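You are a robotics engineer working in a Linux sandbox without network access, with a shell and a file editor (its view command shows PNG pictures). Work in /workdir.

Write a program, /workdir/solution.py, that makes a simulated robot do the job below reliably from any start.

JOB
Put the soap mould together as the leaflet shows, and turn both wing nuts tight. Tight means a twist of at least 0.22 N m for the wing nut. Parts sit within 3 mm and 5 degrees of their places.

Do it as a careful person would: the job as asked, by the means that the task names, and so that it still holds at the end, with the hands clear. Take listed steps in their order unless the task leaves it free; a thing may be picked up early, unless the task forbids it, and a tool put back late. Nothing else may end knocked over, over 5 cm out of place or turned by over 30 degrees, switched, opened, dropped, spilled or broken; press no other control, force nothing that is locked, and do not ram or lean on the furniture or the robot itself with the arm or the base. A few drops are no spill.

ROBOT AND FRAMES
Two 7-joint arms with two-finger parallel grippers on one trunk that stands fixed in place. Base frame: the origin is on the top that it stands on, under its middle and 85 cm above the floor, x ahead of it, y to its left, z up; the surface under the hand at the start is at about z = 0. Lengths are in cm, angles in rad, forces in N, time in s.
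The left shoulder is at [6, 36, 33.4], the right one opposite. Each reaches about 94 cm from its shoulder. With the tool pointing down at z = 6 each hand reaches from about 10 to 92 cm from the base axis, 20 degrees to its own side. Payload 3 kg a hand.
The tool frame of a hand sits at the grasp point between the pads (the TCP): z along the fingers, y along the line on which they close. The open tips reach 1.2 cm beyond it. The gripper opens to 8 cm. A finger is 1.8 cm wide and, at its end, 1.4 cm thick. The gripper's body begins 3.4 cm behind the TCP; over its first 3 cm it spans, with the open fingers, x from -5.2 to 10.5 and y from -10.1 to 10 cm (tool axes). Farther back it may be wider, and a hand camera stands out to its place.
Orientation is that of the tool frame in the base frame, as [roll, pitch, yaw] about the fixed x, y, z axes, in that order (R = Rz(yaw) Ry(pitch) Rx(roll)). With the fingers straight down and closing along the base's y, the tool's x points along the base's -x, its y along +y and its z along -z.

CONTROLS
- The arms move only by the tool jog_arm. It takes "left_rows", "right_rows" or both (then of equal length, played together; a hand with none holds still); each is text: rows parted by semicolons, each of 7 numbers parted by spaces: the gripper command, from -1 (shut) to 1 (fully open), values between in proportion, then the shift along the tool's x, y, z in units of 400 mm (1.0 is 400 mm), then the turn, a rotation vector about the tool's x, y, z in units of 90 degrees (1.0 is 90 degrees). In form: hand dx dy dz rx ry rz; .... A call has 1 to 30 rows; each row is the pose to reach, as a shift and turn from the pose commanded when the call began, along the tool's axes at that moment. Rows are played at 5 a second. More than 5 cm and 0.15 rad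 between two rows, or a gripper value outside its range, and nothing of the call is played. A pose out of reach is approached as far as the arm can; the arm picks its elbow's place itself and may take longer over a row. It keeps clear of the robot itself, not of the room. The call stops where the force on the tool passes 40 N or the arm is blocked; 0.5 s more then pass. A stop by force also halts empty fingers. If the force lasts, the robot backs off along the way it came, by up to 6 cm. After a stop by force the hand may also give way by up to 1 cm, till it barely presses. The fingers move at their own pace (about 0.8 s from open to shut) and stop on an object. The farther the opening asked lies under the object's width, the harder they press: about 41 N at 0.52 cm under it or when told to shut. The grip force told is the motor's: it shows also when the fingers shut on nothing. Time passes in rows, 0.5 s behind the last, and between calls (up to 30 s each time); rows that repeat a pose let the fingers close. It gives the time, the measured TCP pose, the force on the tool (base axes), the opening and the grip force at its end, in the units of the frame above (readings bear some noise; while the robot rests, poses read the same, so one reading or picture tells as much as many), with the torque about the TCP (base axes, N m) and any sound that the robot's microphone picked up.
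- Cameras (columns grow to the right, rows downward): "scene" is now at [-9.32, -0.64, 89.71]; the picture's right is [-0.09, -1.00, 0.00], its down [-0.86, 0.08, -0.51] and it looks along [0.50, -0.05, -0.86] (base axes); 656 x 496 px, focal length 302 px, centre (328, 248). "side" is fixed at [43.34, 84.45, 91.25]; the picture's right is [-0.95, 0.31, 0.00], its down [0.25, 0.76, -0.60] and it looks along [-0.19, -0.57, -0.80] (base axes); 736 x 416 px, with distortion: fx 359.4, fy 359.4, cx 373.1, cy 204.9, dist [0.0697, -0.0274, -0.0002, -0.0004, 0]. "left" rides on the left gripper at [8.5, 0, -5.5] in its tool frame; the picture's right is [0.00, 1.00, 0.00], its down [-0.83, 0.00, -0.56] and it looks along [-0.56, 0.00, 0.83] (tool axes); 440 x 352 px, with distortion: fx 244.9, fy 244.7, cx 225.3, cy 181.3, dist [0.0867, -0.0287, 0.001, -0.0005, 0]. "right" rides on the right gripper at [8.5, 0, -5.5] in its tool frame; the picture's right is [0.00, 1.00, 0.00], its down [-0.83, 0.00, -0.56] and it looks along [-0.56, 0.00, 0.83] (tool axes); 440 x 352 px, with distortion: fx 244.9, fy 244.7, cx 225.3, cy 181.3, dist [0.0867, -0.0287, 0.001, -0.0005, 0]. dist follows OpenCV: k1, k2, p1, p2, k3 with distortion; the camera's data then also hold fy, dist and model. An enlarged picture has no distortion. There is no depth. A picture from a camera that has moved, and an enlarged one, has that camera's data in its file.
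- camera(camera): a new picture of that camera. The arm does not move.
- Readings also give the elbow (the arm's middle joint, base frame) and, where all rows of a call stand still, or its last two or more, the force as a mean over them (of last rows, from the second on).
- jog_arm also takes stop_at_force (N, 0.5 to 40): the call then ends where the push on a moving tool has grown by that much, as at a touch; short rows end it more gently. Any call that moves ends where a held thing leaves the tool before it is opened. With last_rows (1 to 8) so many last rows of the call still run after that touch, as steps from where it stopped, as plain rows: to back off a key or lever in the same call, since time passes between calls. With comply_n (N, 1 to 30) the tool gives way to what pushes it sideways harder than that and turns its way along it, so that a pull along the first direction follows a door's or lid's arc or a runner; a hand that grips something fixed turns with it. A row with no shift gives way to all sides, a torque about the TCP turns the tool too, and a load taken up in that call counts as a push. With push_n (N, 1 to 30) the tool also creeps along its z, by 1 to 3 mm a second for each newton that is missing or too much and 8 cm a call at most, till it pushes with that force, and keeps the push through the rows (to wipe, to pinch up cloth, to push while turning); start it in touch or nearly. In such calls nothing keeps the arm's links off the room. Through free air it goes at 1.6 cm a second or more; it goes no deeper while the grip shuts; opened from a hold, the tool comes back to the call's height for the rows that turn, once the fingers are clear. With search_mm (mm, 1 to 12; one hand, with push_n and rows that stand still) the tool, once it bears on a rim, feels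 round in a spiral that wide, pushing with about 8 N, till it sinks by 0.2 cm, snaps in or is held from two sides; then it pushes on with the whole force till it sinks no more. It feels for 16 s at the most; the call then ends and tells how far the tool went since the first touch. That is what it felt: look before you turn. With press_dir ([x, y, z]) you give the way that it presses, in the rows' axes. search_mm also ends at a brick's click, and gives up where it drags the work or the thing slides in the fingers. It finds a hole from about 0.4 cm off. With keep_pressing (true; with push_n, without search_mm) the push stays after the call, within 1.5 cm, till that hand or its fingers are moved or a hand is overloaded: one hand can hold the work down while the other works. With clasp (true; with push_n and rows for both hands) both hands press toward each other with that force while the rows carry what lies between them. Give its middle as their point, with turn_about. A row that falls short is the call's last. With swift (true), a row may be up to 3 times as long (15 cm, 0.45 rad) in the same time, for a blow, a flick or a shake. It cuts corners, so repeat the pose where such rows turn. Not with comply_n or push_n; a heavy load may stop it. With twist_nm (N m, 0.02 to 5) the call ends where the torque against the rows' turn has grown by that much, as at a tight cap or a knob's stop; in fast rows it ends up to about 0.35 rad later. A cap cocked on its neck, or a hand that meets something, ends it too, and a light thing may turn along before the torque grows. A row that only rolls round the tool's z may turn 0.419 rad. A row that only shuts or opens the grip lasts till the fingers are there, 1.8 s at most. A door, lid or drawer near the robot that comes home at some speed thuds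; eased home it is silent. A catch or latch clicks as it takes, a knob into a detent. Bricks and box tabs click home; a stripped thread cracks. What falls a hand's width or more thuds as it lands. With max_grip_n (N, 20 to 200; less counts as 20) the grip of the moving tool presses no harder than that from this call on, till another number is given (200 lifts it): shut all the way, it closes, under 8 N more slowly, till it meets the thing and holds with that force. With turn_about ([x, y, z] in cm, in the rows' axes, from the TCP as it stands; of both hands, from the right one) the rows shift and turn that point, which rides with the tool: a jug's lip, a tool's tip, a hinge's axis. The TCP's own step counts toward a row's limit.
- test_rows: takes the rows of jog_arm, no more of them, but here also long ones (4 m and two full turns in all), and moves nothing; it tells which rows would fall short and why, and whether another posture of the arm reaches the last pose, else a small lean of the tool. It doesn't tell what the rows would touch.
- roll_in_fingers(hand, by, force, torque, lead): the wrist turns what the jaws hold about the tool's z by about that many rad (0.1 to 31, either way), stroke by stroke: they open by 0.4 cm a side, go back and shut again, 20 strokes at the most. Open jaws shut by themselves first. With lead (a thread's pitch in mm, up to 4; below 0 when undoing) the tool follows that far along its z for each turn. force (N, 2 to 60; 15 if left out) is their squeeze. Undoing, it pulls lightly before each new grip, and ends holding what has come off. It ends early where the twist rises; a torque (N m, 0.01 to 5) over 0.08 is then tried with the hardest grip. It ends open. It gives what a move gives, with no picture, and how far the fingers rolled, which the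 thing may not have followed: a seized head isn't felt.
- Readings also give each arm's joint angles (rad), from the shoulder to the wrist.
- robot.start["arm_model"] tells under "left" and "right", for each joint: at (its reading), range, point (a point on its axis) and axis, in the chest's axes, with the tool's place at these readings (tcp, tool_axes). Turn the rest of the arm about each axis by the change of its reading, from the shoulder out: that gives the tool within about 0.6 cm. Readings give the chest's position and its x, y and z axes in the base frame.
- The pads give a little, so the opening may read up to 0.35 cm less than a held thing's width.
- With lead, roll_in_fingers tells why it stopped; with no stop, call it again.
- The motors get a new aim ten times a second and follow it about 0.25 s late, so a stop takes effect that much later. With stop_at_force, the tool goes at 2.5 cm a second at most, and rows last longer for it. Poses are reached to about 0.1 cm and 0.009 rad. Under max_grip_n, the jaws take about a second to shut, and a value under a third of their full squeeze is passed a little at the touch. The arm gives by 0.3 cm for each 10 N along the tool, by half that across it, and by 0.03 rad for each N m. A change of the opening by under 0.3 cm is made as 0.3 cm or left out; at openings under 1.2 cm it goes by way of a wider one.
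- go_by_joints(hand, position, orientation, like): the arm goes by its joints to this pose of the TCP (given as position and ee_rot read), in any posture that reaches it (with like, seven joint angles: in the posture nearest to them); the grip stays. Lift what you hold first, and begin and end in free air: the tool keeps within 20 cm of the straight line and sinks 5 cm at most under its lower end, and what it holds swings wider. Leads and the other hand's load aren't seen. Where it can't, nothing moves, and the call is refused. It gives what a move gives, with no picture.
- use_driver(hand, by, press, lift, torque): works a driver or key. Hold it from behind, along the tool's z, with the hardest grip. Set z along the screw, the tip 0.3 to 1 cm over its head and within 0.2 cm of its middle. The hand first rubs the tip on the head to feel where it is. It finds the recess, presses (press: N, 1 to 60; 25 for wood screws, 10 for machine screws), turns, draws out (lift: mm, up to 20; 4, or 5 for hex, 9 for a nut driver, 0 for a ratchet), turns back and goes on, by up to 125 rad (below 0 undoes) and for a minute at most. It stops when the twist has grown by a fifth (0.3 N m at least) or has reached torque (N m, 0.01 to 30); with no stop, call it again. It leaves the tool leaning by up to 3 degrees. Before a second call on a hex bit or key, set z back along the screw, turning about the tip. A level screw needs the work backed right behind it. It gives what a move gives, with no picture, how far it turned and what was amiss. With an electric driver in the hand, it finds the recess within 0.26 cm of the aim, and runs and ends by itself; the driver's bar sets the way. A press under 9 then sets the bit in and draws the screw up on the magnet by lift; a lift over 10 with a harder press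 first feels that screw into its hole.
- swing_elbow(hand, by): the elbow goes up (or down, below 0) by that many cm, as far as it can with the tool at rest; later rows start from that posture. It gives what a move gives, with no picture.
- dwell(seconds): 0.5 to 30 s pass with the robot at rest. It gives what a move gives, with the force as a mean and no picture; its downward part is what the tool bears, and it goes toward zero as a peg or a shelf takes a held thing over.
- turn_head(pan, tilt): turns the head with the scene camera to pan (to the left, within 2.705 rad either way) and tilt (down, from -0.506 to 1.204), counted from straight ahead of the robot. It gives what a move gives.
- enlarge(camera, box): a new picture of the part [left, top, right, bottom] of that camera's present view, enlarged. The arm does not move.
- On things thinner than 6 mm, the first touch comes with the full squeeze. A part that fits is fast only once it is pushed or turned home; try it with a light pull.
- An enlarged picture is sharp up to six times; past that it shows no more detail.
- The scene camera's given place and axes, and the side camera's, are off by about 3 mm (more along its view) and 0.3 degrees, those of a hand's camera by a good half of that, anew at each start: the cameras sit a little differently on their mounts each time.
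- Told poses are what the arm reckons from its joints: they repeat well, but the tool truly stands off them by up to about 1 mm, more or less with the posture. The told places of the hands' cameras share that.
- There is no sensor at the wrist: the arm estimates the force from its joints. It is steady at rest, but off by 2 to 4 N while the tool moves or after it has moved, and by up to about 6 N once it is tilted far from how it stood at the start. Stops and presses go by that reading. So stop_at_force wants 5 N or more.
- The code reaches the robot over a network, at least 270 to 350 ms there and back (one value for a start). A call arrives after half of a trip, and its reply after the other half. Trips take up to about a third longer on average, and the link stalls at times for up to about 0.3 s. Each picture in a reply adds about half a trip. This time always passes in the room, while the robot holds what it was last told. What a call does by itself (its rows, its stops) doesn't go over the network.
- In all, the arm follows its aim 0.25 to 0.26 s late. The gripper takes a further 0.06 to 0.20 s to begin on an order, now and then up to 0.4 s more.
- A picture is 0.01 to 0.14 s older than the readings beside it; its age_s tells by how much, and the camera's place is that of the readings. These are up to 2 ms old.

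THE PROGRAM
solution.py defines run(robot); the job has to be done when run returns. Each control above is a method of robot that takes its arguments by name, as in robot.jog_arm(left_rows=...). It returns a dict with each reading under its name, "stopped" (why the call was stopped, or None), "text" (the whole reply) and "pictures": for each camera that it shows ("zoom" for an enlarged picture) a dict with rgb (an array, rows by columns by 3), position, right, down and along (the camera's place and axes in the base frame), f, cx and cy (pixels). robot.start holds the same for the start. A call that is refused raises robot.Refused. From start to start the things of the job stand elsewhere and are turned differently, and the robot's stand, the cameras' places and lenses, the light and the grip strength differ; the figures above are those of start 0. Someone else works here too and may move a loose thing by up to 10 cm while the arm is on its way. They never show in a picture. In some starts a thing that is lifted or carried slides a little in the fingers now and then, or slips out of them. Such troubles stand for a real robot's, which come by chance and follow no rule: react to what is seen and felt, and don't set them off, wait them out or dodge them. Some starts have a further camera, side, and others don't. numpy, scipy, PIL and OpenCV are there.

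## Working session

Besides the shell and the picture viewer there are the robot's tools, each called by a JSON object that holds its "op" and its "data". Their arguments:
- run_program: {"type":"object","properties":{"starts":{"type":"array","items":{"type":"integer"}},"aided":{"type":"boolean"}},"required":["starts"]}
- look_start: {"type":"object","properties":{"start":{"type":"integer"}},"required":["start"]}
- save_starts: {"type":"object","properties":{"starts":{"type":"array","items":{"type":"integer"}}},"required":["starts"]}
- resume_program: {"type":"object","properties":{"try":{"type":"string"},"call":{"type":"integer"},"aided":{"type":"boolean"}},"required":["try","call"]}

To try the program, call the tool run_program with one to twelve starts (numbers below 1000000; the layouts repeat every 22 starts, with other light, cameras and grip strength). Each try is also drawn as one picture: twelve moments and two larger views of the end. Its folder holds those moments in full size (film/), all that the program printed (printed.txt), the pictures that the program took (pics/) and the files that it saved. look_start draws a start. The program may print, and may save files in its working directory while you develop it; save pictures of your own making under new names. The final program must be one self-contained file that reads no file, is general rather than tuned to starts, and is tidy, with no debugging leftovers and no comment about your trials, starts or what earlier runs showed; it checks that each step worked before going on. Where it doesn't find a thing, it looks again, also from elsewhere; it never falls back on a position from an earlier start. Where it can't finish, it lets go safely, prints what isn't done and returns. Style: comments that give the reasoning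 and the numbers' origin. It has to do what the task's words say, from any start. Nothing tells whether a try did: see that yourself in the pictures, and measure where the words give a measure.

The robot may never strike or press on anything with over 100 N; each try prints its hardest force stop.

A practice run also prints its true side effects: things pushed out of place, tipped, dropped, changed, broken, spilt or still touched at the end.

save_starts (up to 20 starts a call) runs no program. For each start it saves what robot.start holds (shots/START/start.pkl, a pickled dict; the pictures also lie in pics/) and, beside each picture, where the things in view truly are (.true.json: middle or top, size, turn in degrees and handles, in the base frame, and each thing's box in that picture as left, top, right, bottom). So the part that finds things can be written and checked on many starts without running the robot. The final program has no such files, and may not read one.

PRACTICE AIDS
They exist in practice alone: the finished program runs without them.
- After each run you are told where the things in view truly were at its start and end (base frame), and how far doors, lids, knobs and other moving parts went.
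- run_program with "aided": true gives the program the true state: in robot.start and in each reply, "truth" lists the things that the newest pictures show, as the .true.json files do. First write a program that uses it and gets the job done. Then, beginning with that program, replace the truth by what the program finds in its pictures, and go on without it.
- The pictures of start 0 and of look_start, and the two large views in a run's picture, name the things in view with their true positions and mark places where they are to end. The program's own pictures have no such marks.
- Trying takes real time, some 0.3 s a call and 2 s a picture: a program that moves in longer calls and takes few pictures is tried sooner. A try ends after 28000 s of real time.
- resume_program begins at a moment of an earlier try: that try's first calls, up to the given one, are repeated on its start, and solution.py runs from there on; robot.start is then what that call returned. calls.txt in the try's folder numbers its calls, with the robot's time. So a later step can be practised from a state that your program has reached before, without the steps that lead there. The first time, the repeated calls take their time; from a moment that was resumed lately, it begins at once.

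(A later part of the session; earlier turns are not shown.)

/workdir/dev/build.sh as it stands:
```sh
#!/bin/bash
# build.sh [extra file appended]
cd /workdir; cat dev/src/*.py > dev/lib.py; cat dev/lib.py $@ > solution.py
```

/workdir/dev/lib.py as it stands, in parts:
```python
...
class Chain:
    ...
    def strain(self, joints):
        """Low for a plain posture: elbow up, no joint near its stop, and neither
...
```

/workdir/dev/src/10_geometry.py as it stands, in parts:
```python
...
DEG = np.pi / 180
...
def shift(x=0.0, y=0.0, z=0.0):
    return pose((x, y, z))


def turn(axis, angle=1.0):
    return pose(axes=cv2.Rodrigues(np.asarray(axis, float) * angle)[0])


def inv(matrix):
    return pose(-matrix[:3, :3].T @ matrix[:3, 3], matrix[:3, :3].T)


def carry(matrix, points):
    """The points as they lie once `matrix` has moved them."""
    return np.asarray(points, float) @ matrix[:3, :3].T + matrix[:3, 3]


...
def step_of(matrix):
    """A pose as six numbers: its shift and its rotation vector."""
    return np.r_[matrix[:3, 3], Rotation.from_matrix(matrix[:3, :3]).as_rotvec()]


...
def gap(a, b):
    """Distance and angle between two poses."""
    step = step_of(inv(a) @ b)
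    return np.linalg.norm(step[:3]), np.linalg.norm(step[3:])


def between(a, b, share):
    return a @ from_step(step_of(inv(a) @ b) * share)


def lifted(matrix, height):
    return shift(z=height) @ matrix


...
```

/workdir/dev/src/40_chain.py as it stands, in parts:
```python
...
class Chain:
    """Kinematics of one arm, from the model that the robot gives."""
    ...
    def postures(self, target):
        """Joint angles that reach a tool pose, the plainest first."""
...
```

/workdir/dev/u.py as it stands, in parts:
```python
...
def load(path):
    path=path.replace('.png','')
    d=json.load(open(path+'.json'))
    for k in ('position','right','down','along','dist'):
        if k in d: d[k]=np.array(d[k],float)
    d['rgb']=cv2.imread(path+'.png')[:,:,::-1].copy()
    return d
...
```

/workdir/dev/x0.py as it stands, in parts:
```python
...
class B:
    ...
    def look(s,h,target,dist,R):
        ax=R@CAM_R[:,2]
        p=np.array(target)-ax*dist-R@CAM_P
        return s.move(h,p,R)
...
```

```bash
cd /workdir; cat > dev/src/50_arm.py <<'E'


# ----------------------------------------------------------------------------
# Moving an arm
# ----------------------------------------------------------------------------

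class Setback(Exception):
    """A step did not work out; the job goes on from a fresh look."""


class Arm:
    """One arm, its gripper and its camera."""

    def __init__(self, robot, side, readings):
        self.robot, self.side, self.readings = robot, side, readings
        self.chain = Chain(robot.start, side)
        # Rows count from the commanded pose, which no reading gives.
        self.aim = self.pose
        self.opening = float(np.clip(self.width, 0, 8))
        # How the camera truly sits against where it is said to be, in tool axes.
        self.mount = np.eye(4)

    def read(self, name):
        return np.array(self.readings[f"{self.side}_{name}"], float)

    @property
    def pose(self):
        return pose(self.read("position"), Rotation.from_euler("xyz", self.read("ee_rot")).as_matrix())

    @property
    def joints(self):
        return self.read("joint angles")

    @property
    def width(self):
        return float(self.read("gripper_width"))

    def play(self, poses, **options):
        """One call of jog_arm through these tool poses; returns why it stopped, if it did."""
        steps = [step_of(inv(self.aim) @ row) / np.repeat([40, np.pi / 2], 3) for row in poses]
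        rows = "; ".join(" ".join(f"{n:.5f}" for n in (self.opening / 4 - 1, *step)) for step in steps)
        reply = self.robot.jog_arm(**{f"{self.side}_rows": rows}, **options)
        self.readings.update(reply)
        distance, angle = gap(poses[-1], self.pose)
        if reply["stopped"] or "push_n" in options or distance > 0.5 or angle > 0.05:
            way = poses[-1][:3, 3] - self.aim[:3, 3]
            if "row's line" in str(reply["stopped"]) and np.linalg.norm(way) > 0.05:
                share = (self.pose[:3, 3] - self.aim[:3, 3]) @ way / (way @ way)
                self.aim = between(self.aim, poses[-1], share)
            else:
                self.aim = self.pose
            if not reply["stopped"] and "push_n" not in options:
                return "the arm fell short"
        else:
            self.aim = poses[-1]
        return reply["stopped"]

    def line(self, target, stride=3.0, **options):
        """Straight to a pose. A row may be 5 cm and 0.15 rad long."""
        start = self.aim
        distance, angle = gap(start, target)
        count = int(max(1, np.ceil(distance / stride), np.ceil(angle / 0.12)))
        poses = [between(start, target, (k + 1) / count) for k in range(count)] + [target]
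        for first in range(0, len(poses), 30):
            stopped = self.play(poses[first:first + 30], **options)
            if stopped:
                return stopped
        return None

    def swing(self, target, joints):
        """By the joints to a pose, in the posture given."""
        reply = self.robot.go_by_joints(
            hand=self.side, position=target[:3, 3].tolist(), like=[float(q) for q in joints],
            orientation=Rotation.from_matrix(target[:3, :3]).as_euler("xyz").tolist())
        self.readings.update(reply)
        self.aim = self.pose if reply["stopped"] else target
        return reply["stopped"]

    def grip(self, opening):
        self.opening = float(np.clip(opening, 0, 8))
        self.play([self.aim] * 2)
E
cat > dev/e1.py <<'E'


np.set_printoptions(suppress=True,precision=3,linewidth=150)
def down(p,yaw,t=0): return shift(*p)@turn(Z,yaw*DEG)@turn(Y,np.pi)@turn(Y,t*DEG)
def rep(a,tag,T=None):
    e='' if T is None else np.r_[a.pose[:3,3]-T[:3,3],Rotation.from_matrix(a.pose[:3,:3]@T[:3,:3].T).as_rotvec()]
    print(tag,'t',a.readings['t'],a.pose[:3,3],e,'F',a.read('wrist_force'),'T',a.read('torque'),'w',a.width,'q',a.joints.round(2),a.readings['stopped'],[l for l in a.readings['text'].split('\n') if not l.startswith(('t:','left_','right_','chest','head','stopped')) and 'allow a turn' not in l])
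def sw(a,T,k=0):
    q=a.chain.postures(T)[k]; a.swing(T,q); rep(a,'swing',T); print('    wanted',q.round(2))
def truth(a,name):
    for t in a.robot.camera(camera=a.side)['truth']:
        if name in t['name']: print('   ',t['name'],t['centre'],t['yaw'],t['tilt'],t.get('foot_top_z'))
def arms(robot):
    rd=dict(robot.start); return Arm(robot,'left',rd),Arm(robot,'right',rd)
E
cat > dev/m.py <<'E'
def run(robot):
    L,R=arms(robot)
    for a in (L,R): a.line(shift(-5,0,6)@a.aim)
    sw(L,down((32,62,42),0))
    # probe the -x face of the hand on the stud
    stud=np.array([36.75,14.65,9.6])
    sw(R,down((36,5,28),0))
    sw(R,down((40,14.65,24),0,-60))
    for back,side in ((4.2,0),(6,0),(6,-6),(8.5,0)):
        T=down(stud+[back,side,6.5],0,-88)
        R.line(T); 
        R.line(lifted(T,-5.2),stride=.4,stop_at_force=8); rep(R,'probe %s %s'%(back,side)); print('   stud in tool',carry(inv(R.pose),stud))
        R.line(T)
    R.line(down((40,14.65,24),0,-60))
    sw(R,down((36,0,32),0))
    sw(R,down((32,-62,42),0))
    # block and nut with the left arm
    a=L
    sw(a,down((36,25,32),0))
    sw(a,down((23.1,12.5,18),-90)); a.grip(4.5)
    a.line(down((23.1,12.5,5.6),-90)); rep(a,'down',down((23.1,12.5,5.6),-90)); a.grip(0)
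    a.line(down((23.1,12.5,18),-90))
    T=down((36.75,-8.27,15),-90); sw(a,T)
    for k in range(4):
        a.play([T@inv(a.pose)@a.aim]*2); rep(a,'settle',T)
    a.line(lifted(a.aim,-8),stride=.5,stop_at_force=8); rep(a,'block'); a.grip(4.5); a.line(lifted(a.aim,8)); truth(a,'clamp')
    sw(a,down((23.1,-3,15),0)); a.grip(5.5)
    a.line(down((23.1,-3,2.9),0)); a.grip(0); a.line(down((23.1,-3,15),0))
    T=down((36.75,-8.27,12.5),0); sw(a,T)
    for k in range(4):
        a.play([T@inv(a.pose)@a.aim]*2); rep(a,'settle',T)
    a.line(lifted(a.aim,-2.2),stride=.2,stop_at_force=6); rep(a,'nut'); truth(a,'wing')
    a.play([a.aim]*8,push_n=6); rep(a,'push'); truth(a,'wing')
E
dev/build.sh dev/e1.py dev/m.py
```

```text
(no output)
```

{"op": "run_program", "data": {"starts": [18], "aided": true}}

```text
start 18: the program crashed; ended at 9 s after 4 calls; force stops 0; side effects: none; picture: runs/009_start18/film.png
truly, at the start (base frame, cm): mould side middle [33.3, 28.8, 3.7], turned 0.0 degrees; mould side middle [33.3, 21.0, 3.7], turned 0.0 degrees; long divider middle [33.3, 24.9, 3.7], turned 0.0 degrees; mould end middle [35.3, -13.7, 3.4], turned 0.0 degrees; mould end middle [17.2, -19.5, 0.6], turned -87.0 degrees; cross divider middle [35.3, -19.9, 3.4], turned 0.0 degrees; cross divider middle [35.3, -22.6, 3.4], turned 0.0 degrees; cross divider middle [35.3, -25.3, 3.4], turned 0.0 degrees; clamp block middle [23.1, 13.2, 3.6], turned -90.0 degrees; clamp block middle [24.8, -19.1, 3.6], turned -101.0 degrees; wing nut middle [23.1, -3.0, 2.0], turned -90.0 degrees; wing nut middle [23.1, -10.2, 2.0], turned -90.0 degrees; sprayer pump handle middle [63.0, 7.0, 24.1], slid to 0.0 (shut 0.0, open 9.0); stain spray trigger middle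 [50.3, 20.3, 18.3], turned to -0.0 degrees (shut 0.0, open 18.0); shutter crank middle [70.1, -23.0, 38.4], turned to 0.0 degrees (shut 0.0, open 360.0); sprayer trigger button middle [63.0, 1.2, 21.0], slid to -0.0 (shut 0.0, open 0.4)
truly, at the end (base frame, cm): mould side middle [33.3, 28.8, 3.7], turned 0.0 degrees; mould side middle [33.3, 21.0, 3.7], turned 0.0 degrees; long divider middle [33.3, 24.9, 3.7], turned 0.0 degrees; mould end middle [35.3, -13.7, 3.4], turned 0.0 degrees; mould end middle [17.2, -19.5, 0.6], turned -87.0 degrees; cross divider middle [35.3, -19.9, 3.4], turned 0.0 degrees; cross divider middle [35.3, -22.6, 3.4], turned 0.0 degrees; cross divider middle [35.3, -25.3, 3.4], turned 0.0 degrees; clamp block middle [23.1, 13.2, 3.6], turned -90.0 degrees; clamp block middle [24.8, -19.1, 3.6], turned -101.0 degrees; wing nut middle [23.1, -3.0, 2.0], turned -90.0 degrees; wing nut middle [23.1, -10.2, 2.0], turned -90.0 degrees; stain spray trigger middle [50.3, 20.3, 18.3], turned to -0.0 degrees (shut 0.0, open 18.0); mould base middle [36.7, 3.2, 5.3], turned -90.0 degrees; sprayer pump handle middle [63.0, 7.0, 24.1], slid to 0.0 (shut 0.0, open 9.0); soap mould board middle [33.3, 2.0, 1.2], turned -90.0 degrees
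truly, parts that move: sprayer pump handle slides from 0 (shut) to 90 (open) mm: 0 at the start, 0 to 0 on the way, 0 at the end; stain spray trigger turns from 0 (shut) to 18 (open) degrees: -0 at the start, -0 to -0 on the way, -0 at the end; shutter crank turns from 0 (shut) to 360 (open) degrees: 0 at the start, 0 to 0 on the way, 0 at the end; sprayer trigger button slides from 0 (shut) to 4 (open) mm: -0 at the start, -0 to -0 on the way, -0 at the end; grater drum turns from 0 (shut) to 360 (open) degrees: 0 at the start, 0 to 0 on the way, 0 at the end; soap flaker crank turns from 0 (shut) to 360 (open) degrees: 0 at the start, 0 to 0 on the way, 0 at the end; flake drawer slides from 0 (shut) to 80 (open) mm: 0 at the start, 0 to 0 on the way, 0 at the end
swing t 6.0 [31.99 62.05 42.04] [-0.01   0.05   0.04   0.002 -0.003 -0.004] F [-0.6 -2.2  0.1] T [ 0.25 -0.14  0.03] w 8.01 q [-0.8  -0.61  0.01  2.42  0.01  1.32 -0.8 ] None []
    wanted [-0.79 -0.61  0.    2.43 -0.    1.32 -0.79]
swing t 8.7 [36.01  5.03 27.99] [ 0.01   0.03  -0.01  -0.002  0.    -0.001] F [0.4 0.4 0.3] T [-0.17  0.12  0.13] w 8.01 q [ 0.86 -0.05  0.08  2.28  0.    0.92  0.94] None []
    wanted [ 0.94 -0.06  0.    2.28  0.    0.92  0.94]
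Traceback (most recent call last):
  File "solution.py", line 271, in run
    sw(R,down((40,14.65,24),0,-60))
    ~~^^^^^^^^^^^^^^^^^^^^^^^^^^^^^
  File "solution.py", line 258, in sw
    q=a.chain.postures(T)[k]; a.swing(T,q); rep(a,'swing',T); print('    wanted',q.round(2))
      ~~~~~~~~~~~~~~~~~~~^^^
IndexError: index 0 is out of bounds for axis 0 with size 0
```

```bash
cd /workdir; d=$(ls -d runs/*| tail -1); cut -c1-250 $d/printed.txt | head -32; tail -3 $d/calls.txt
```

```text
swing t 6.0 [31.99 62.05 42.04] [-0.01   0.05   0.04   0.002 -0.003 -0.004] F [-0.6 -2.2  0.1] T [ 0.25 -0.14  0.03] w 8.01 q [-0.8  -0.61  0.01  2.42  0.01  1.32 -0.8 ] None []
    wanted [-0.79 -0.61  0.    2.43 -0.    1.32 -0.79]
swing t 8.7 [36.01  5.03 27.99] [ 0.01   0.03  -0.01  -0.002  0.    -0.001] F [0.4 0.4 0.3] T [-0.17  0.12  0.13] w 8.01 q [ 0.86 -0.05  0.08  2.28  0.    0.92  0.94] None []
    wanted [ 0.94 -0.06  0.    2.28  0.    0.92  0.94]
Traceback (most recent call last):
  File "solution.py", line 271, in run
    sw(R,down((40,14.65,24),0,-60))
    ~~^^^^^^^^^^^^^^^^^^^^^^^^^^^^^
  File "solution.py", line 258, in sw
    q=a.chain.postures(T)[k]; a.swing(T,q); rep(a,'swing',T); print('    wanted',q.round(2))
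      ~~~~~~~~~~~~~~~~~~~^^^
IndexError: index 0 is out of bounds for axis 0 with size 0
2 3.2 s jog_arm
3 6.0 s go_by_joints
4 8.7 s go_by_joints
```

```bash
cd /workdir; cat > /tmp/k.py <<'E'
import sys,pickle,time; sys.path.insert(0,'dev')
from lib import *
np.set_printoptions(suppress=True,precision=2,linewidth=150)
st=pickle.load(open('shots/18/start.pkl','rb'))
C={h:Chain(st,h) for h in('left','right')}
def down(p,yaw,t=0): return shift(*p)@turn(Z,yaw*DEG)@turn(Y,np.pi)@turn(Y,t*DEG)
for h,p,y,t in [('right',(40,14.6,24),y,-60) for y in (-40,-20,20,40)]+[('right',(42,14.6,13),y,-88) for y in (-40,-20,20,40)]:
    t0=time.time(); q=C[h].postures(down(p,y,t)); print(h,p,y,t,len(q),round(time.time()-t0,3),q[:1],C[h].strain(q[:1]) if len(q) else '')
E
python3 /tmp/k.py
```

```text
right (40, 14.6, 24) -40 -60 0 0.006 [] 
right (40, 14.6, 24) -20 -60 0 0.006 [] 
right (40, 14.6, 24) 20 -60 1 0.013 [[ 2.14  0.75 -0.9   2.13  1.58 -0.37 -0.48]] [1.24]
right (40, 14.6, 24) 40 -60 1 0.013 [[ 1.86  0.3  -0.9   2.15 -2.58  0.23 -3.34]] [1.68]
right (42, 14.6, 13) -40 -88 0 0.006 [] 
right (42, 14.6, 13) -20 -88 0 0.012 [] 
right (42, 14.6, 13) 20 -88 4 0.012 [[ 1.57  0.63 -0.4   2.19 -2.17  1.14 -3.3 ]] [0.49]
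right (42, 14.6, 13) 40 -88 2 0.012 [[ 2.02  0.87 -0.9   2.25 -2.54  0.96 -2.75]] [0.99]
```

```bash
cd /workdir; sed -i 's/down((40,14.65,24),0,-60)/down((40,14.65,24),180,60)/; s/\[back,side,6.5\],0,-88/[back,side,6.5],180,88/' dev/m.py; dev/build.sh dev/e1.py dev/m.py
sed -i "s/^for h,p,y,t in .*/for h,p,y,t in [('right',(40,14.6,24),180,60),('right',(42,14.6,13),180,88),('right',(42,8.6,13),180,88)]:/" /tmp/k.py; python3 /tmp/k.py
```

```text
right (40, 14.6, 24) 180 60 5 0.017 [[ 1.16  0.25  0.    2.16 -1.47  0.93 -0.88]] [0.11]
right (42, 14.6, 13) 180 88 5 0.013 [[ 1.25  0.66  0.    2.04 -1.85  1.41 -0.41]] [0.17]
right (42, 8.6, 13) 180 88 5 0.013 [[ 1.21  0.57  0.    2.23 -1.9   1.42 -0.32]] [0.18]
```

{"op": "run_program", "data": {"starts": [18], "aided": true}}

```text
start 18: the program crashed; ended at 50 s after 21 calls; force stops 0; side effects: none; picture: runs/010_start18/film.png
truly, at the start (base frame, cm): mould side middle [33.3, 28.8, 3.7], turned 0.0 degrees; mould side middle [33.3, 21.0, 3.7], turned 0.0 degrees; long divider middle [33.3, 24.9, 3.7], turned 0.0 degrees; mould end middle [35.3, -13.7, 3.4], turned 0.0 degrees; mould end middle [17.2, -19.5, 0.6], turned -87.0 degrees; cross divider middle [35.3, -19.9, 3.4], turned 0.0 degrees; cross divider middle [35.3, -22.6, 3.4], turned 0.0 degrees; cross divider middle [35.3, -25.3, 3.4], turned 0.0 degrees; clamp block middle [23.1, 13.2, 3.6], turned -90.0 degrees; clamp block middle [24.8, -19.1, 3.6], turned -101.0 degrees; wing nut middle [23.1, -3.0, 2.0], turned -90.0 degrees; wing nut middle [23.1, -10.2, 2.0], turned -90.0 degrees; sprayer pump handle middle [63.0, 7.0, 24.1], slid to 0.0 (shut 0.0, open 9.0); stain spray trigger middle [50.3, 20.3, 18.3],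 turned to -0.0 degrees (shut 0.0, open 18.0); shutter crank middle [70.1, -23.0, 38.4], turned to 0.0 degrees (shut 0.0, open 360.0); sprayer trigger button middle [63.0, 1.2, 21.0], slid to -0.0 (shut 0.0, open 0.4)
truly, at the end (base frame, cm): mould side middle [33.3, 28.8, 3.7], turned 0.0 degrees; mould side middle [33.3, 21.0, 3.7], turned 0.0 degrees; long divider middle [33.3, 24.9, 3.7], turned 0.0 degrees; mould end middle [35.3, -13.7, 3.4], turned 0.0 degrees; mould end middle [17.2, -19.5, 0.6], turned -87.0 degrees; cross divider middle [35.3, -19.9, 3.4], turned 0.0 degrees; cross divider middle [35.3, -22.6, 3.4], turned 0.0 degrees; cross divider middle [35.3, -25.3, 3.4], turned 0.0 degrees; clamp block middle [23.1, 13.2, 3.6], turned -90.0 degrees; clamp block middle [24.8, -19.1, 3.6], turned -101.0 degrees; wing nut middle [23.1, -3.0, 2.0], turned -90.0 degrees; wing nut middle [23.1, -10.2, 2.0], turned -90.0 degrees; stain spray trigger middle [50.3, 20.3, 18.3], turned to -0.0 degrees (shut 0.0, open 18.0); stain spray middle [53.5, 20.8, 11.8], turned -170.0 degrees; sprayer pump handle middle [63.0, 7.0, 24.1], slid to 0.0 (shut 0.0, open 9.0); mould base middle [36.7, 3.2, 5.3], turned -90.0 degrees
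truly, parts that move: sprayer pump handle slides from 0 (shut) to 90 (open) mm: 0 at the start, 0 to 0 on the way, 0 at the end; stain spray trigger turns from 0 (shut) to 18 (open) degrees: -0 at the start, -0 to -0 on the way, -0 at the end; shutter crank turns from 0 (shut) to 360 (open) degrees: 0 at the start, 0 to 0 on the way, 0 at the end; sprayer trigger button slides from 0 (shut) to 4 (open) mm: -0 at the start, -0 to -0 on the way, -0 at the end; grater drum turns from 0 (shut) to 360 (open) degrees: 0 at the start, 0 to 0 on the way, 0 at the end; soap flaker crank turns from 0 (shut) to 360 (open) degrees: 0 at the start, 0 to 0 on the way, 0 at the end; flake drawer slides from 0 (shut) to 80 (open) mm: 0 at the start, 0 to 0 on the way, 0 at the end; softener pump slides from 0 (shut) to 13 (open) mm: -0 at the start, -0 to -0 on the way, -0 at the end
 15 (right hand): the force on the tool changed by as much as was asked; the commanded pose now lies on the row's line, as far along as the tool got []
   stud in tool [-1.844 -0.004 -4.128]
probe 6 0 t 22.9 [42.77 14.63 14.61]  F [-0.2  4.3 -1.8] T [-0.41  0.08 -0.08] w 8.01 q [ 1.26  0.63 -0.03  2.05 -1.85  1.38 -0.43] stopped in row 6 (right hand): the force on the tool changed by as much as was asked; the commanded pose now lies on the row's line, as far along as the tool got []
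   stud in tool [-5.216  0.008 -5.843]
probe 6 -6 t 29.4 [42.77  8.66 11.24]  F [ 0.2  3.7 -2.5] T [-0.26 -0.06 -0.11] w 8.01 q [ 1.24  0.63 -0.04  2.19 -1.9   1.4  -0.29] stopped in row 14 (right hand): the force on the tool changed by as much as was asked; the commanded pose now lies on the row's line, as far along as the tool got []
   stud in tool [-1.869 -5.981 -5.962]
probe 8.5 0 t 36.2 [45.31 14.67 11.31]  F [-0.5  3.5 -2.9] T [-0.1  -0.19 -0.16] w 8.01 q [ 1.22  0.73 -0.04  1.98 -1.89  1.36 -0.4 ] stopped in row 14 (right hand): the force on the tool changed by as much as was asked; the commanded pose now lies on the row's line, as far along as the tool got []
   stud in tool [-2.006  0.02  -8.496]
swing t 43.1 [35.99 -0.04 32.  ] [-0.01  -0.04   0.     0.002 -0.003 -0.006] F [0.1 0.8 1.8] T [-0.01  0.18  0.02] w 8.01 q [ 0.88 -0.22 -0.    2.35 -0.    1.01  0.88] None []
    wanted [ 0.88 -0.22  0.    2.35  0.    1.01  0.88]
swing t 46.9 [ 31.9  -62.01  42.02] [-0.1   -0.01   0.02  -0.    -0.     0.002] F [ 0.5 -0.3 -0.2] T [ 0.22  0.23 -0.05] w 8.01 q [-0.81 -0.61  0.02  2.43  0.01  1.33 -0.8 ] None []
    wanted [-0.79 -0.61  0.    2.43  0.    1.32 -0.79]
swing t 49.8 [36.02 24.97 32.  ] [ 0.02  -0.03   0.     0.002 -0.    -0.001] F [-0.3 -0.1  1.5] T [ 0.17 -0.05 -0.11] w 8.01 q [ 0.35 -0.73  0.    2.76 -0.    1.11  0.35] None []
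    wanted [ 0.35 -0.73  0.    2.76 -0.    1.11  0.35]
Traceback (most recent call last):
  File "solution.py", line 283, in run
    sw(a,down((23.1,12.5,18),-90)); a.grip(4.5)
    ~~^^^^^^^^^^^^^^^^^^^^^^^^^^^^
  File "solution.py", line 258, in sw
    q=a.chain.postures(T)[k]; a.swing(T,q); rep(a,'swing',T); print('    wanted',q.round(2))
      ~~~~~~~~~~~~~~~~~~~^^^
IndexError: index 0 is out of bounds for axis 0 with size 0
```

```bash
cd /workdir; d=$(ls -d runs/*| tail -1); cut -c1-230 $d/printed.txt | grep -v wanted | head -22; tail -3 $d/calls.txt
```

```text
swing t 5.8 [31.96 62.03 42.05] [-0.04   0.03   0.05   0.004  0.002 -0.002] F [ 0.  -1.1  0. ] T [ 0.18 -0.01  0.07] w 8.01 q [-0.8  -0.61  0.01  2.42  0.    1.32 -0.79] None []
swing t 8.5 [36.01  5.02 27.98] [ 0.01   0.02  -0.02  -0.002  0.    -0.001] F [0.7 0.2 0.8] T [-0.02  0.11  0.12] w 8.01 q [ 0.83 -0.06  0.11  2.28  0.01  0.92  0.93] None []
swing t 12.1 [39.99 14.65 24.  ] [-0.01   0.     0.    -0.003 -0.002 -0.003] F [-0.2  1.7 -1. ] T [-0.03  0.07  0.02] w 8.01 q [ 1.14  0.25  0.02  2.15 -1.47  0.94 -0.88] None []
probe 4.2 0 t 18.1 [40.94 14.64 11.3 ]  F [-0.8  2.1 -1.8] T [-0.07  0.03  0.1 ] w 8.01 q [ 1.29  0.7  -0.02  2.03 -1.83  1.41 -0.39] stopped in row 15 (right hand): the force on the tool changed by as much as was asked; the comma
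   stud in tool [-1.844 -0.004 -4.128]
probe 6 0 t 22.9 [42.77 14.63 14.61]  F [-0.2  4.3 -1.8] T [-0.41  0.08 -0.08] w 8.01 q [ 1.26  0.63 -0.03  2.05 -1.85  1.38 -0.43] stopped in row 6 (right hand): the force on the tool changed by as much as was asked; the commande
   stud in tool [-5.216  0.008 -5.843]
probe 6 -6 t 29.4 [42.77  8.66 11.24]  F [ 0.2  3.7 -2.5] T [-0.26 -0.06 -0.11] w 8.01 q [ 1.24  0.63 -0.04  2.19 -1.9   1.4  -0.29] stopped in row 14 (right hand): the force on the tool changed by as much as was asked; the comman
   stud in tool [-1.869 -5.981 -5.962]
probe 8.5 0 t 36.2 [45.31 14.67 11.31]  F [-0.5  3.5 -2.9] T [-0.1  -0.19 -0.16] w 8.01 q [ 1.22  0.73 -0.04  1.98 -1.89  1.36 -0.4 ] stopped in row 14 (right hand): the force on the tool changed by as much as was asked; the comma
   stud in tool [-2.006  0.02  -8.496]
swing t 43.1 [35.99 -0.04 32.  ] [-0.01  -0.04   0.     0.002 -0.003 -0.006] F [0.1 0.8 1.8] T [-0.01  0.18  0.02] w 8.01 q [ 0.88 -0.22 -0.    2.35 -0.    1.01  0.88] None []
swing t 46.9 [ 31.9  -62.01  42.02] [-0.1   -0.01   0.02  -0.    -0.     0.002] F [ 0.5 -0.3 -0.2] T [ 0.22  0.23 -0.05] w 8.01 q [-0.81 -0.61  0.02  2.43  0.01  1.33 -0.8 ] None []
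swing t 49.8 [36.02 24.97 32.  ] [ 0.02  -0.03   0.     0.002 -0.    -0.001] F [-0.3 -0.1  1.5] T [ 0.17 -0.05 -0.11] w 8.01 q [ 0.35 -0.73  0.    2.76 -0.    1.11  0.35] None []
Traceback (most recent call last):
  File "solution.py", line 283, in run
    sw(a,down((23.1,12.5,18),-90)); a.grip(4.5)
    ~~^^^^^^^^^^^^^^^^^^^^^^^^^^^^
19 43.1 s go_by_joints
20 46.9 s go_by_joints
21 49.8 s go_by_joints
```

```bash
cd /workdir
cat > dev/m.py <<'E'
def run(robot):
    L,R=arms(robot)
    for a in (L,R): a.line(shift(-5,0,6)@a.aim)
    sw(L,down((32,62,42),0))
    a=R
    sw(a,down((23.1,12.5,18),90)); a.grip(4.5)
    a.line(down((23.1,12.5,5.6),90)); rep(a,'down',down((23.1,12.5,5.6),90)); a.grip(0)
    a.line(down((23.1,12.5,18),90))
    T=down((36.75,-8.27,15),90); sw(a,T)
    for k in range(4):
        a.play([T@inv(a.pose)@a.aim]*2); rep(a,'settle',T)
    a.line(lifted(a.aim,-8),stride=.5,stop_at_force=8); rep(a,'block'); a.grip(4.5); a.line(lifted(a.aim,8)); truth(a,'clamp')
    sw(R,down((36,-5,32),0))
    sw(R,down((32,-62,42),0))
    a=L
    sw(a,down((36,5,32),0))
    sw(a,down((23.1,-3,15),0)); a.grip(5.5)
    a.line(down((23.1,-3,2.9),0)); a.grip(0); a.line(down((23.1,-3,15),0))
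    T=down((36.75,-8.27,12.5),0); sw(a,T)
    for k in range(4):
        a.play([T@inv(a.pose)@a.aim]*2); rep(a,'settle',T)
    a.line(lifted(a.aim,-2.2),stride=.2,stop_at_force=6); rep(a,'nut'); truth(a,'wing')
    a.play([a.aim]*8,push_n=6); rep(a,'push'); truth(a,'wing')
E
dev/build.sh dev/e1.py dev/m.py
```

```text
(no output)
```

{"op": "run_program", "data": {"starts": [18], "aided": true}}

```text
start 18: the program ran to its end; ended at 64 s after 34 calls; force stops 0; side effects: mould nut0 is still touched; picture: runs/011_start18/film.png
truly, at the start (base frame, cm): mould side middle [33.3, 28.8, 3.7], turned 0.0 degrees; mould side middle [33.3, 21.0, 3.7], turned 0.0 degrees; long divider middle [33.3, 24.9, 3.7], turned 0.0 degrees; mould end middle [35.3, -13.7, 3.4], turned 0.0 degrees; mould end middle [17.2, -19.5, 0.6], turned -87.0 degrees; cross divider middle [35.3, -19.9, 3.4], turned 0.0 degrees; cross divider middle [35.3, -22.6, 3.4], turned 0.0 degrees; cross divider middle [35.3, -25.3, 3.4], turned 0.0 degrees; clamp block middle [23.1, 13.2, 3.6], turned -90.0 degrees; clamp block middle [24.8, -19.1, 3.6], turned -101.0 degrees; wing nut middle [23.1, -3.0, 2.0], turned -90.0 degrees; wing nut middle [23.1, -10.2, 2.0], turned -90.0 degrees; sprayer pump handle middle [63.0, 7.0, 24.1], slid to 0.0 (shut 0.0, open 9.0); stain spray trigger middle [50.3, 20.3, 18.3], turned to -0.0 degrees (shut 0.0, open 18.0); shutter crank middle [70.1, -23.0, 38.4], turned to 0.0 degrees (shut 0.0, open 360.0); sprayer trigger button middle [63.0, 1.2, 21.0], slid to -0.0 (shut 0.0, open 0.4)
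truly, at the end (base frame, cm): mould side middle [33.3, 28.8, 3.7], turned 0.0 degrees; mould side middle [33.3, 21.0, 3.7], turned 0.0 degrees; long divider middle [33.3, 24.9, 3.7], turned 0.0 degrees; mould end middle [35.3, -13.7, 3.4], turned 0.0 degrees; mould end middle [17.2, -19.5, 0.6], turned -87.0 degrees; cross divider middle [35.3, -19.9, 3.4], turned 0.0 degrees; cross divider middle [35.3, -22.6, 3.4], turned 0.0 degrees; cross divider middle [35.3, -25.3, 3.4], turned 0.0 degrees; clamp block middle [36.7, -7.6, 5.4], turned -90.0 degrees; clamp block middle [24.8, -19.1, 3.6], turned -101.0 degrees; wing nut middle [36.8, -8.3, 10.7], turned -90.0 degrees; wing nut middle [23.1, -10.2, 2.0], turned -90.0 degrees; mould base middle [36.7, 3.2, 5.3], turned -90.0 degrees; soap mould board middle [33.3, 2.0, 1.2], turned -90.0 degrees; rechargeable battery middle [49.8, -11.0, 2.5], turned -90.0 degrees; rechargeable battery middle [51.0, -8.0, 2.5], turned -90.0 degrees
truly, parts that move: sprayer pump handle slides from 0 (shut) to 90 (open) mm: 0 at the start, 0 to 0 on the way, 0 at the end; stain spray trigger turns from 0 (shut) to 18 (open) degrees: -0 at the start, -0 to -0 on the way, -0 at the end; shutter crank turns from 0 (shut) to 360 (open) degrees: 0 at the start, 0 to 0 on the way, 0 at the end; sprayer trigger button slides from 0 (shut) to 4 (open) mm: -0 at the start, -0 to -0 on the way, -0 at the end; grater drum turns from 0 (shut) to 360 (open) degrees: 0 at the start, 0 to 0 on the way, 0 at the end; soap flaker crank turns from 0 (shut) to 360 (open) degrees: 0 at the start, 0 to 0 on the way, 0 at the end; flake drawer slides from 0 (shut) to 80 (open) mm: 0 at the start, 0 to 0 on the way, 0 at the end; softener pump slides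 from 0 (shut) to 13 (open) mm: -0 at the start, -0 to -0 on the way, -0 at the end
.99 -5.   32.03] [-0.01   0.     0.03   0.001 -0.    -0.001] F [ 1.   2.  -0.6] T [-0.28  0.15 -0.14] w 4.5 q [ 0.81 -0.34 -0.01  2.46 -0.    1.02  0.8 ] None []
    wanted [ 0.8  -0.34  0.    2.46  0.    1.01  0.8 ]
swing t 38.1 [ 31.98 -62.03  42.03] [-0.02  -0.03   0.03   0.001 -0.002  0.002] F [-0.4  0.7  1.1] T [-0.02  0.26 -0.06] w 4.5 q [-0.8  -0.61  0.01  2.42  0.01  1.32 -0.8 ] None []
    wanted [-0.79 -0.61  0.    2.43  0.    1.32 -0.79]
swing t 41.7 [35.96  4.97 31.98] [-0.04  -0.03  -0.02   0.004 -0.002 -0.002] F [-1.6 -0.5 -0.6] T [ 0.17 -0.18  0.06] w 8.01 q [ 0.82 -0.34 -0.01  2.46 -0.01  1.02  0.81] None []
    wanted [ 0.8  -0.34  0.    2.46 -0.    1.01  0.8 ]
swing t 43.5 [23.11 -3.03 14.97] [ 0.01  -0.03  -0.03   0.002 -0.002 -0.001] F [ 0.1 -1.   1.6] T [ 0.26  0.09 -0.02] w 8.01 q [ 1.08 -0.01  0.08  2.64 -0.    0.51  1.16] None []
    wanted [ 1.16 -0.02  0.    2.64  0.    0.51  1.16]
swing t 52.9 [36.77 -8.25 12.49] [ 0.02   0.02  -0.01  -0.    -0.002 -0.001] F [ 0.3 -1.  -0.1] T [0.22 0.01 0.04] w 4.06 q [ 0.98  0.3  -0.01  2.26  0.    0.57  0.96] None []
    wanted [ 0.96  0.31  0.    2.26 -0.    0.57  0.96]
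settle t 54.2 [36.76 -8.25 12.49] [ 0.01   0.02  -0.01   0.002 -0.002 -0.001] F [-0.2 -0.8  0. ] T [ 0.18 -0.03  0.04] w 4.06 q [ 0.98  0.3  -0.01  2.26  0.    0.57  0.96] None []
settle t 55.5 [36.78 -8.34 12.49] [ 0.03  -0.07  -0.01   0.002 -0.002 -0.001] F [ 0.4 -0.2  1.1] T [0.1  0.04 0.07] w 4.06 q [ 0.98  0.31 -0.01  2.26  0.    0.57  0.96] None []
settle t 56.8 [36.68 -8.21 12.48] [-0.07   0.06  -0.02  -0.007  0.009  0.001] F [-0.9  0.   0.1] T [-0.04 -0.23  0.04] w 4.06 q [ 0.97  0.3  -0.    2.27  0.02  0.57  0.94] None []
settle t 58.1 [36.77 -8.33 12.56] [ 0.02  -0.06   0.06   0.002 -0.002  0.001] F [-0.7  0.4  0.2] T [-0.05 -0.24  0.05] w 4.06 q [ 0.98  0.31 -0.01  2.26  0.    0.57  0.96] None []
nut t 60.5 [36.76 -8.28 11.54]  F [-1.  -1.2  0.5] T [ 0.19 -0.16  0.02] w 4.06 q [ 0.97  0.33 -0.01  2.26  0.    0.55  0.96] stopped in row 8 (left hand): the force on the tool changed by as much as was asked; the commanded pose now lies on the row's line, as far along as the tool got []
    wing nut [36.8, -8.3, 10.7] -90.0 2 [9.6, 11.8]
    wing nut [23.1, -10.2, 2.0] -90.0 0 [0.9, 3.0]
push t 63.5 [36.78 -8.31 11.54]  F [-1.9  0.2  4.8] T [ 0.23 -0.17 -0.01] w 4.06 q [ 0.97  0.33 -0.01  2.26  0.    0.55  0.96] None []
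    wing nut [36.8, -8.3, 10.7] -90.0 2 [9.6, 11.8]
    wing nut [23.1, -10.2, 2.0] -90.0 0 [0.9, 3.0]
```

```bash
cd /workdir; d=$(ls -d runs/*| tail -1); cut -c1-150 $d/printed.txt | grep -v wanted | head -14; tail -3 $d/calls.txt
```

```text
swing t 5.8 [31.96 62.03 42.05] [-0.04   0.03   0.05   0.004  0.002 -0.002] F [ 0.  -1.1  0. ] T [ 0.18 -0.01  0.07] w 8.01 q [-0.8  -0.61  0.01  2.42
swing t 8.9 [23.01 12.51 18.02] [-0.09   0.01   0.02  -0.003 -0.002 -0.002] F [-0.4  0.9  0.7] T [0.11 0.15 0.09] w 8.01 q [ 1.15  0.13  0.09  2.34 -0
down t 12.6 [23.08 12.53  5.62] [-0.02   0.03   0.02  -0.003  0.    -0.002] F [0.2 0.5 1.5] T [-0.18  0.17  0.17] w 4.5 q [ 1.19  0.43  0.03  2.33 -0.
swing t 18.1 [36.75 -8.3  15.01] [ 0.    -0.03   0.01  -0.002 -0.002 -0.003] F [0.6 1.5 1.1] T [ 0.02  0.27 -0.1 ] w 2.6 q [ 0.86 -0.04 -0.13  2.68 -0
settle t 19.4 [36.77 -8.26 14.97] [ 0.02   0.01  -0.03  -0.002 -0.    -0.001] F [1.  1.3 0.5] T [0.   0.28 0.05] w 2.6 q [ 0.86 -0.04 -0.13  2.68 -0.0
settle t 20.7 [36.77 -8.27 14.97] [ 0.02   0.    -0.03   0.007 -0.002  0.007] F [0.6 1.1 0.4] T [-0.1   0.26  0.23] w 2.6 q [ 0.86 -0.04 -0.13  2.69 -
settle t 22.0 [36.78 -8.26 15.06] [ 0.03   0.01   0.06  -0.002  0.    -0.002] F [0.9 0.6 0.2] T [-0.13  0.32  0.11] w 2.6 q [ 0.86 -0.04 -0.13  2.68 -
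settle t 23.2 [36.66 -8.21 15.03] [-0.09   0.06   0.03  -0.002  0.    -0.002] F [0.9 0.9 0. ] T [-0.14  0.38  0.19] w 2.6 q [ 0.86 -0.05 -0.13  2.68 -
block t 27.5 [36.73 -8.26  7.43]  F [1.3 0.2 1.6] T [-0.24  0.29  0.16] w 2.6 q [ 0.84  0.19 -0.09  2.67  0.06  0.28 -0.87] stopped in row 17 (right h
    clamp block [36.7, -7.6, 5.4] -90.0 0 [2.7, 8.1]
    clamp block [24.8, -19.1, 3.6] -101.0 0 [0.9, 6.3]
swing t 34.4 [35.99 -5.   32.03] [-0.01   0.     0.03   0.001 -0.    -0.001] F [ 1.   2.  -0.6] T [-0.28  0.15 -0.14] w 4.5 q [ 0.81 -0.34 -0.01  2.46
swing t 38.1 [ 31.98 -62.03  42.03] [-0.02  -0.03   0.03   0.001 -0.002  0.002] F [-0.4  0.7  1.1] T [-0.02  0.26 -0.06] w 4.5 q [-0.8  -0.61  0.01  2
swing t 41.7 [35.96  4.97 31.98] [-0.04  -0.03  -0.02   0.004 -0.002 -0.002] F [-1.6 -0.5 -0.6] T [ 0.17 -0.18  0.06] w 8.01 q [ 0.82 -0.34 -0.01  2.4
32 60.9 s camera
33 63.5 s jog_arm
34 63.9 s camera
```

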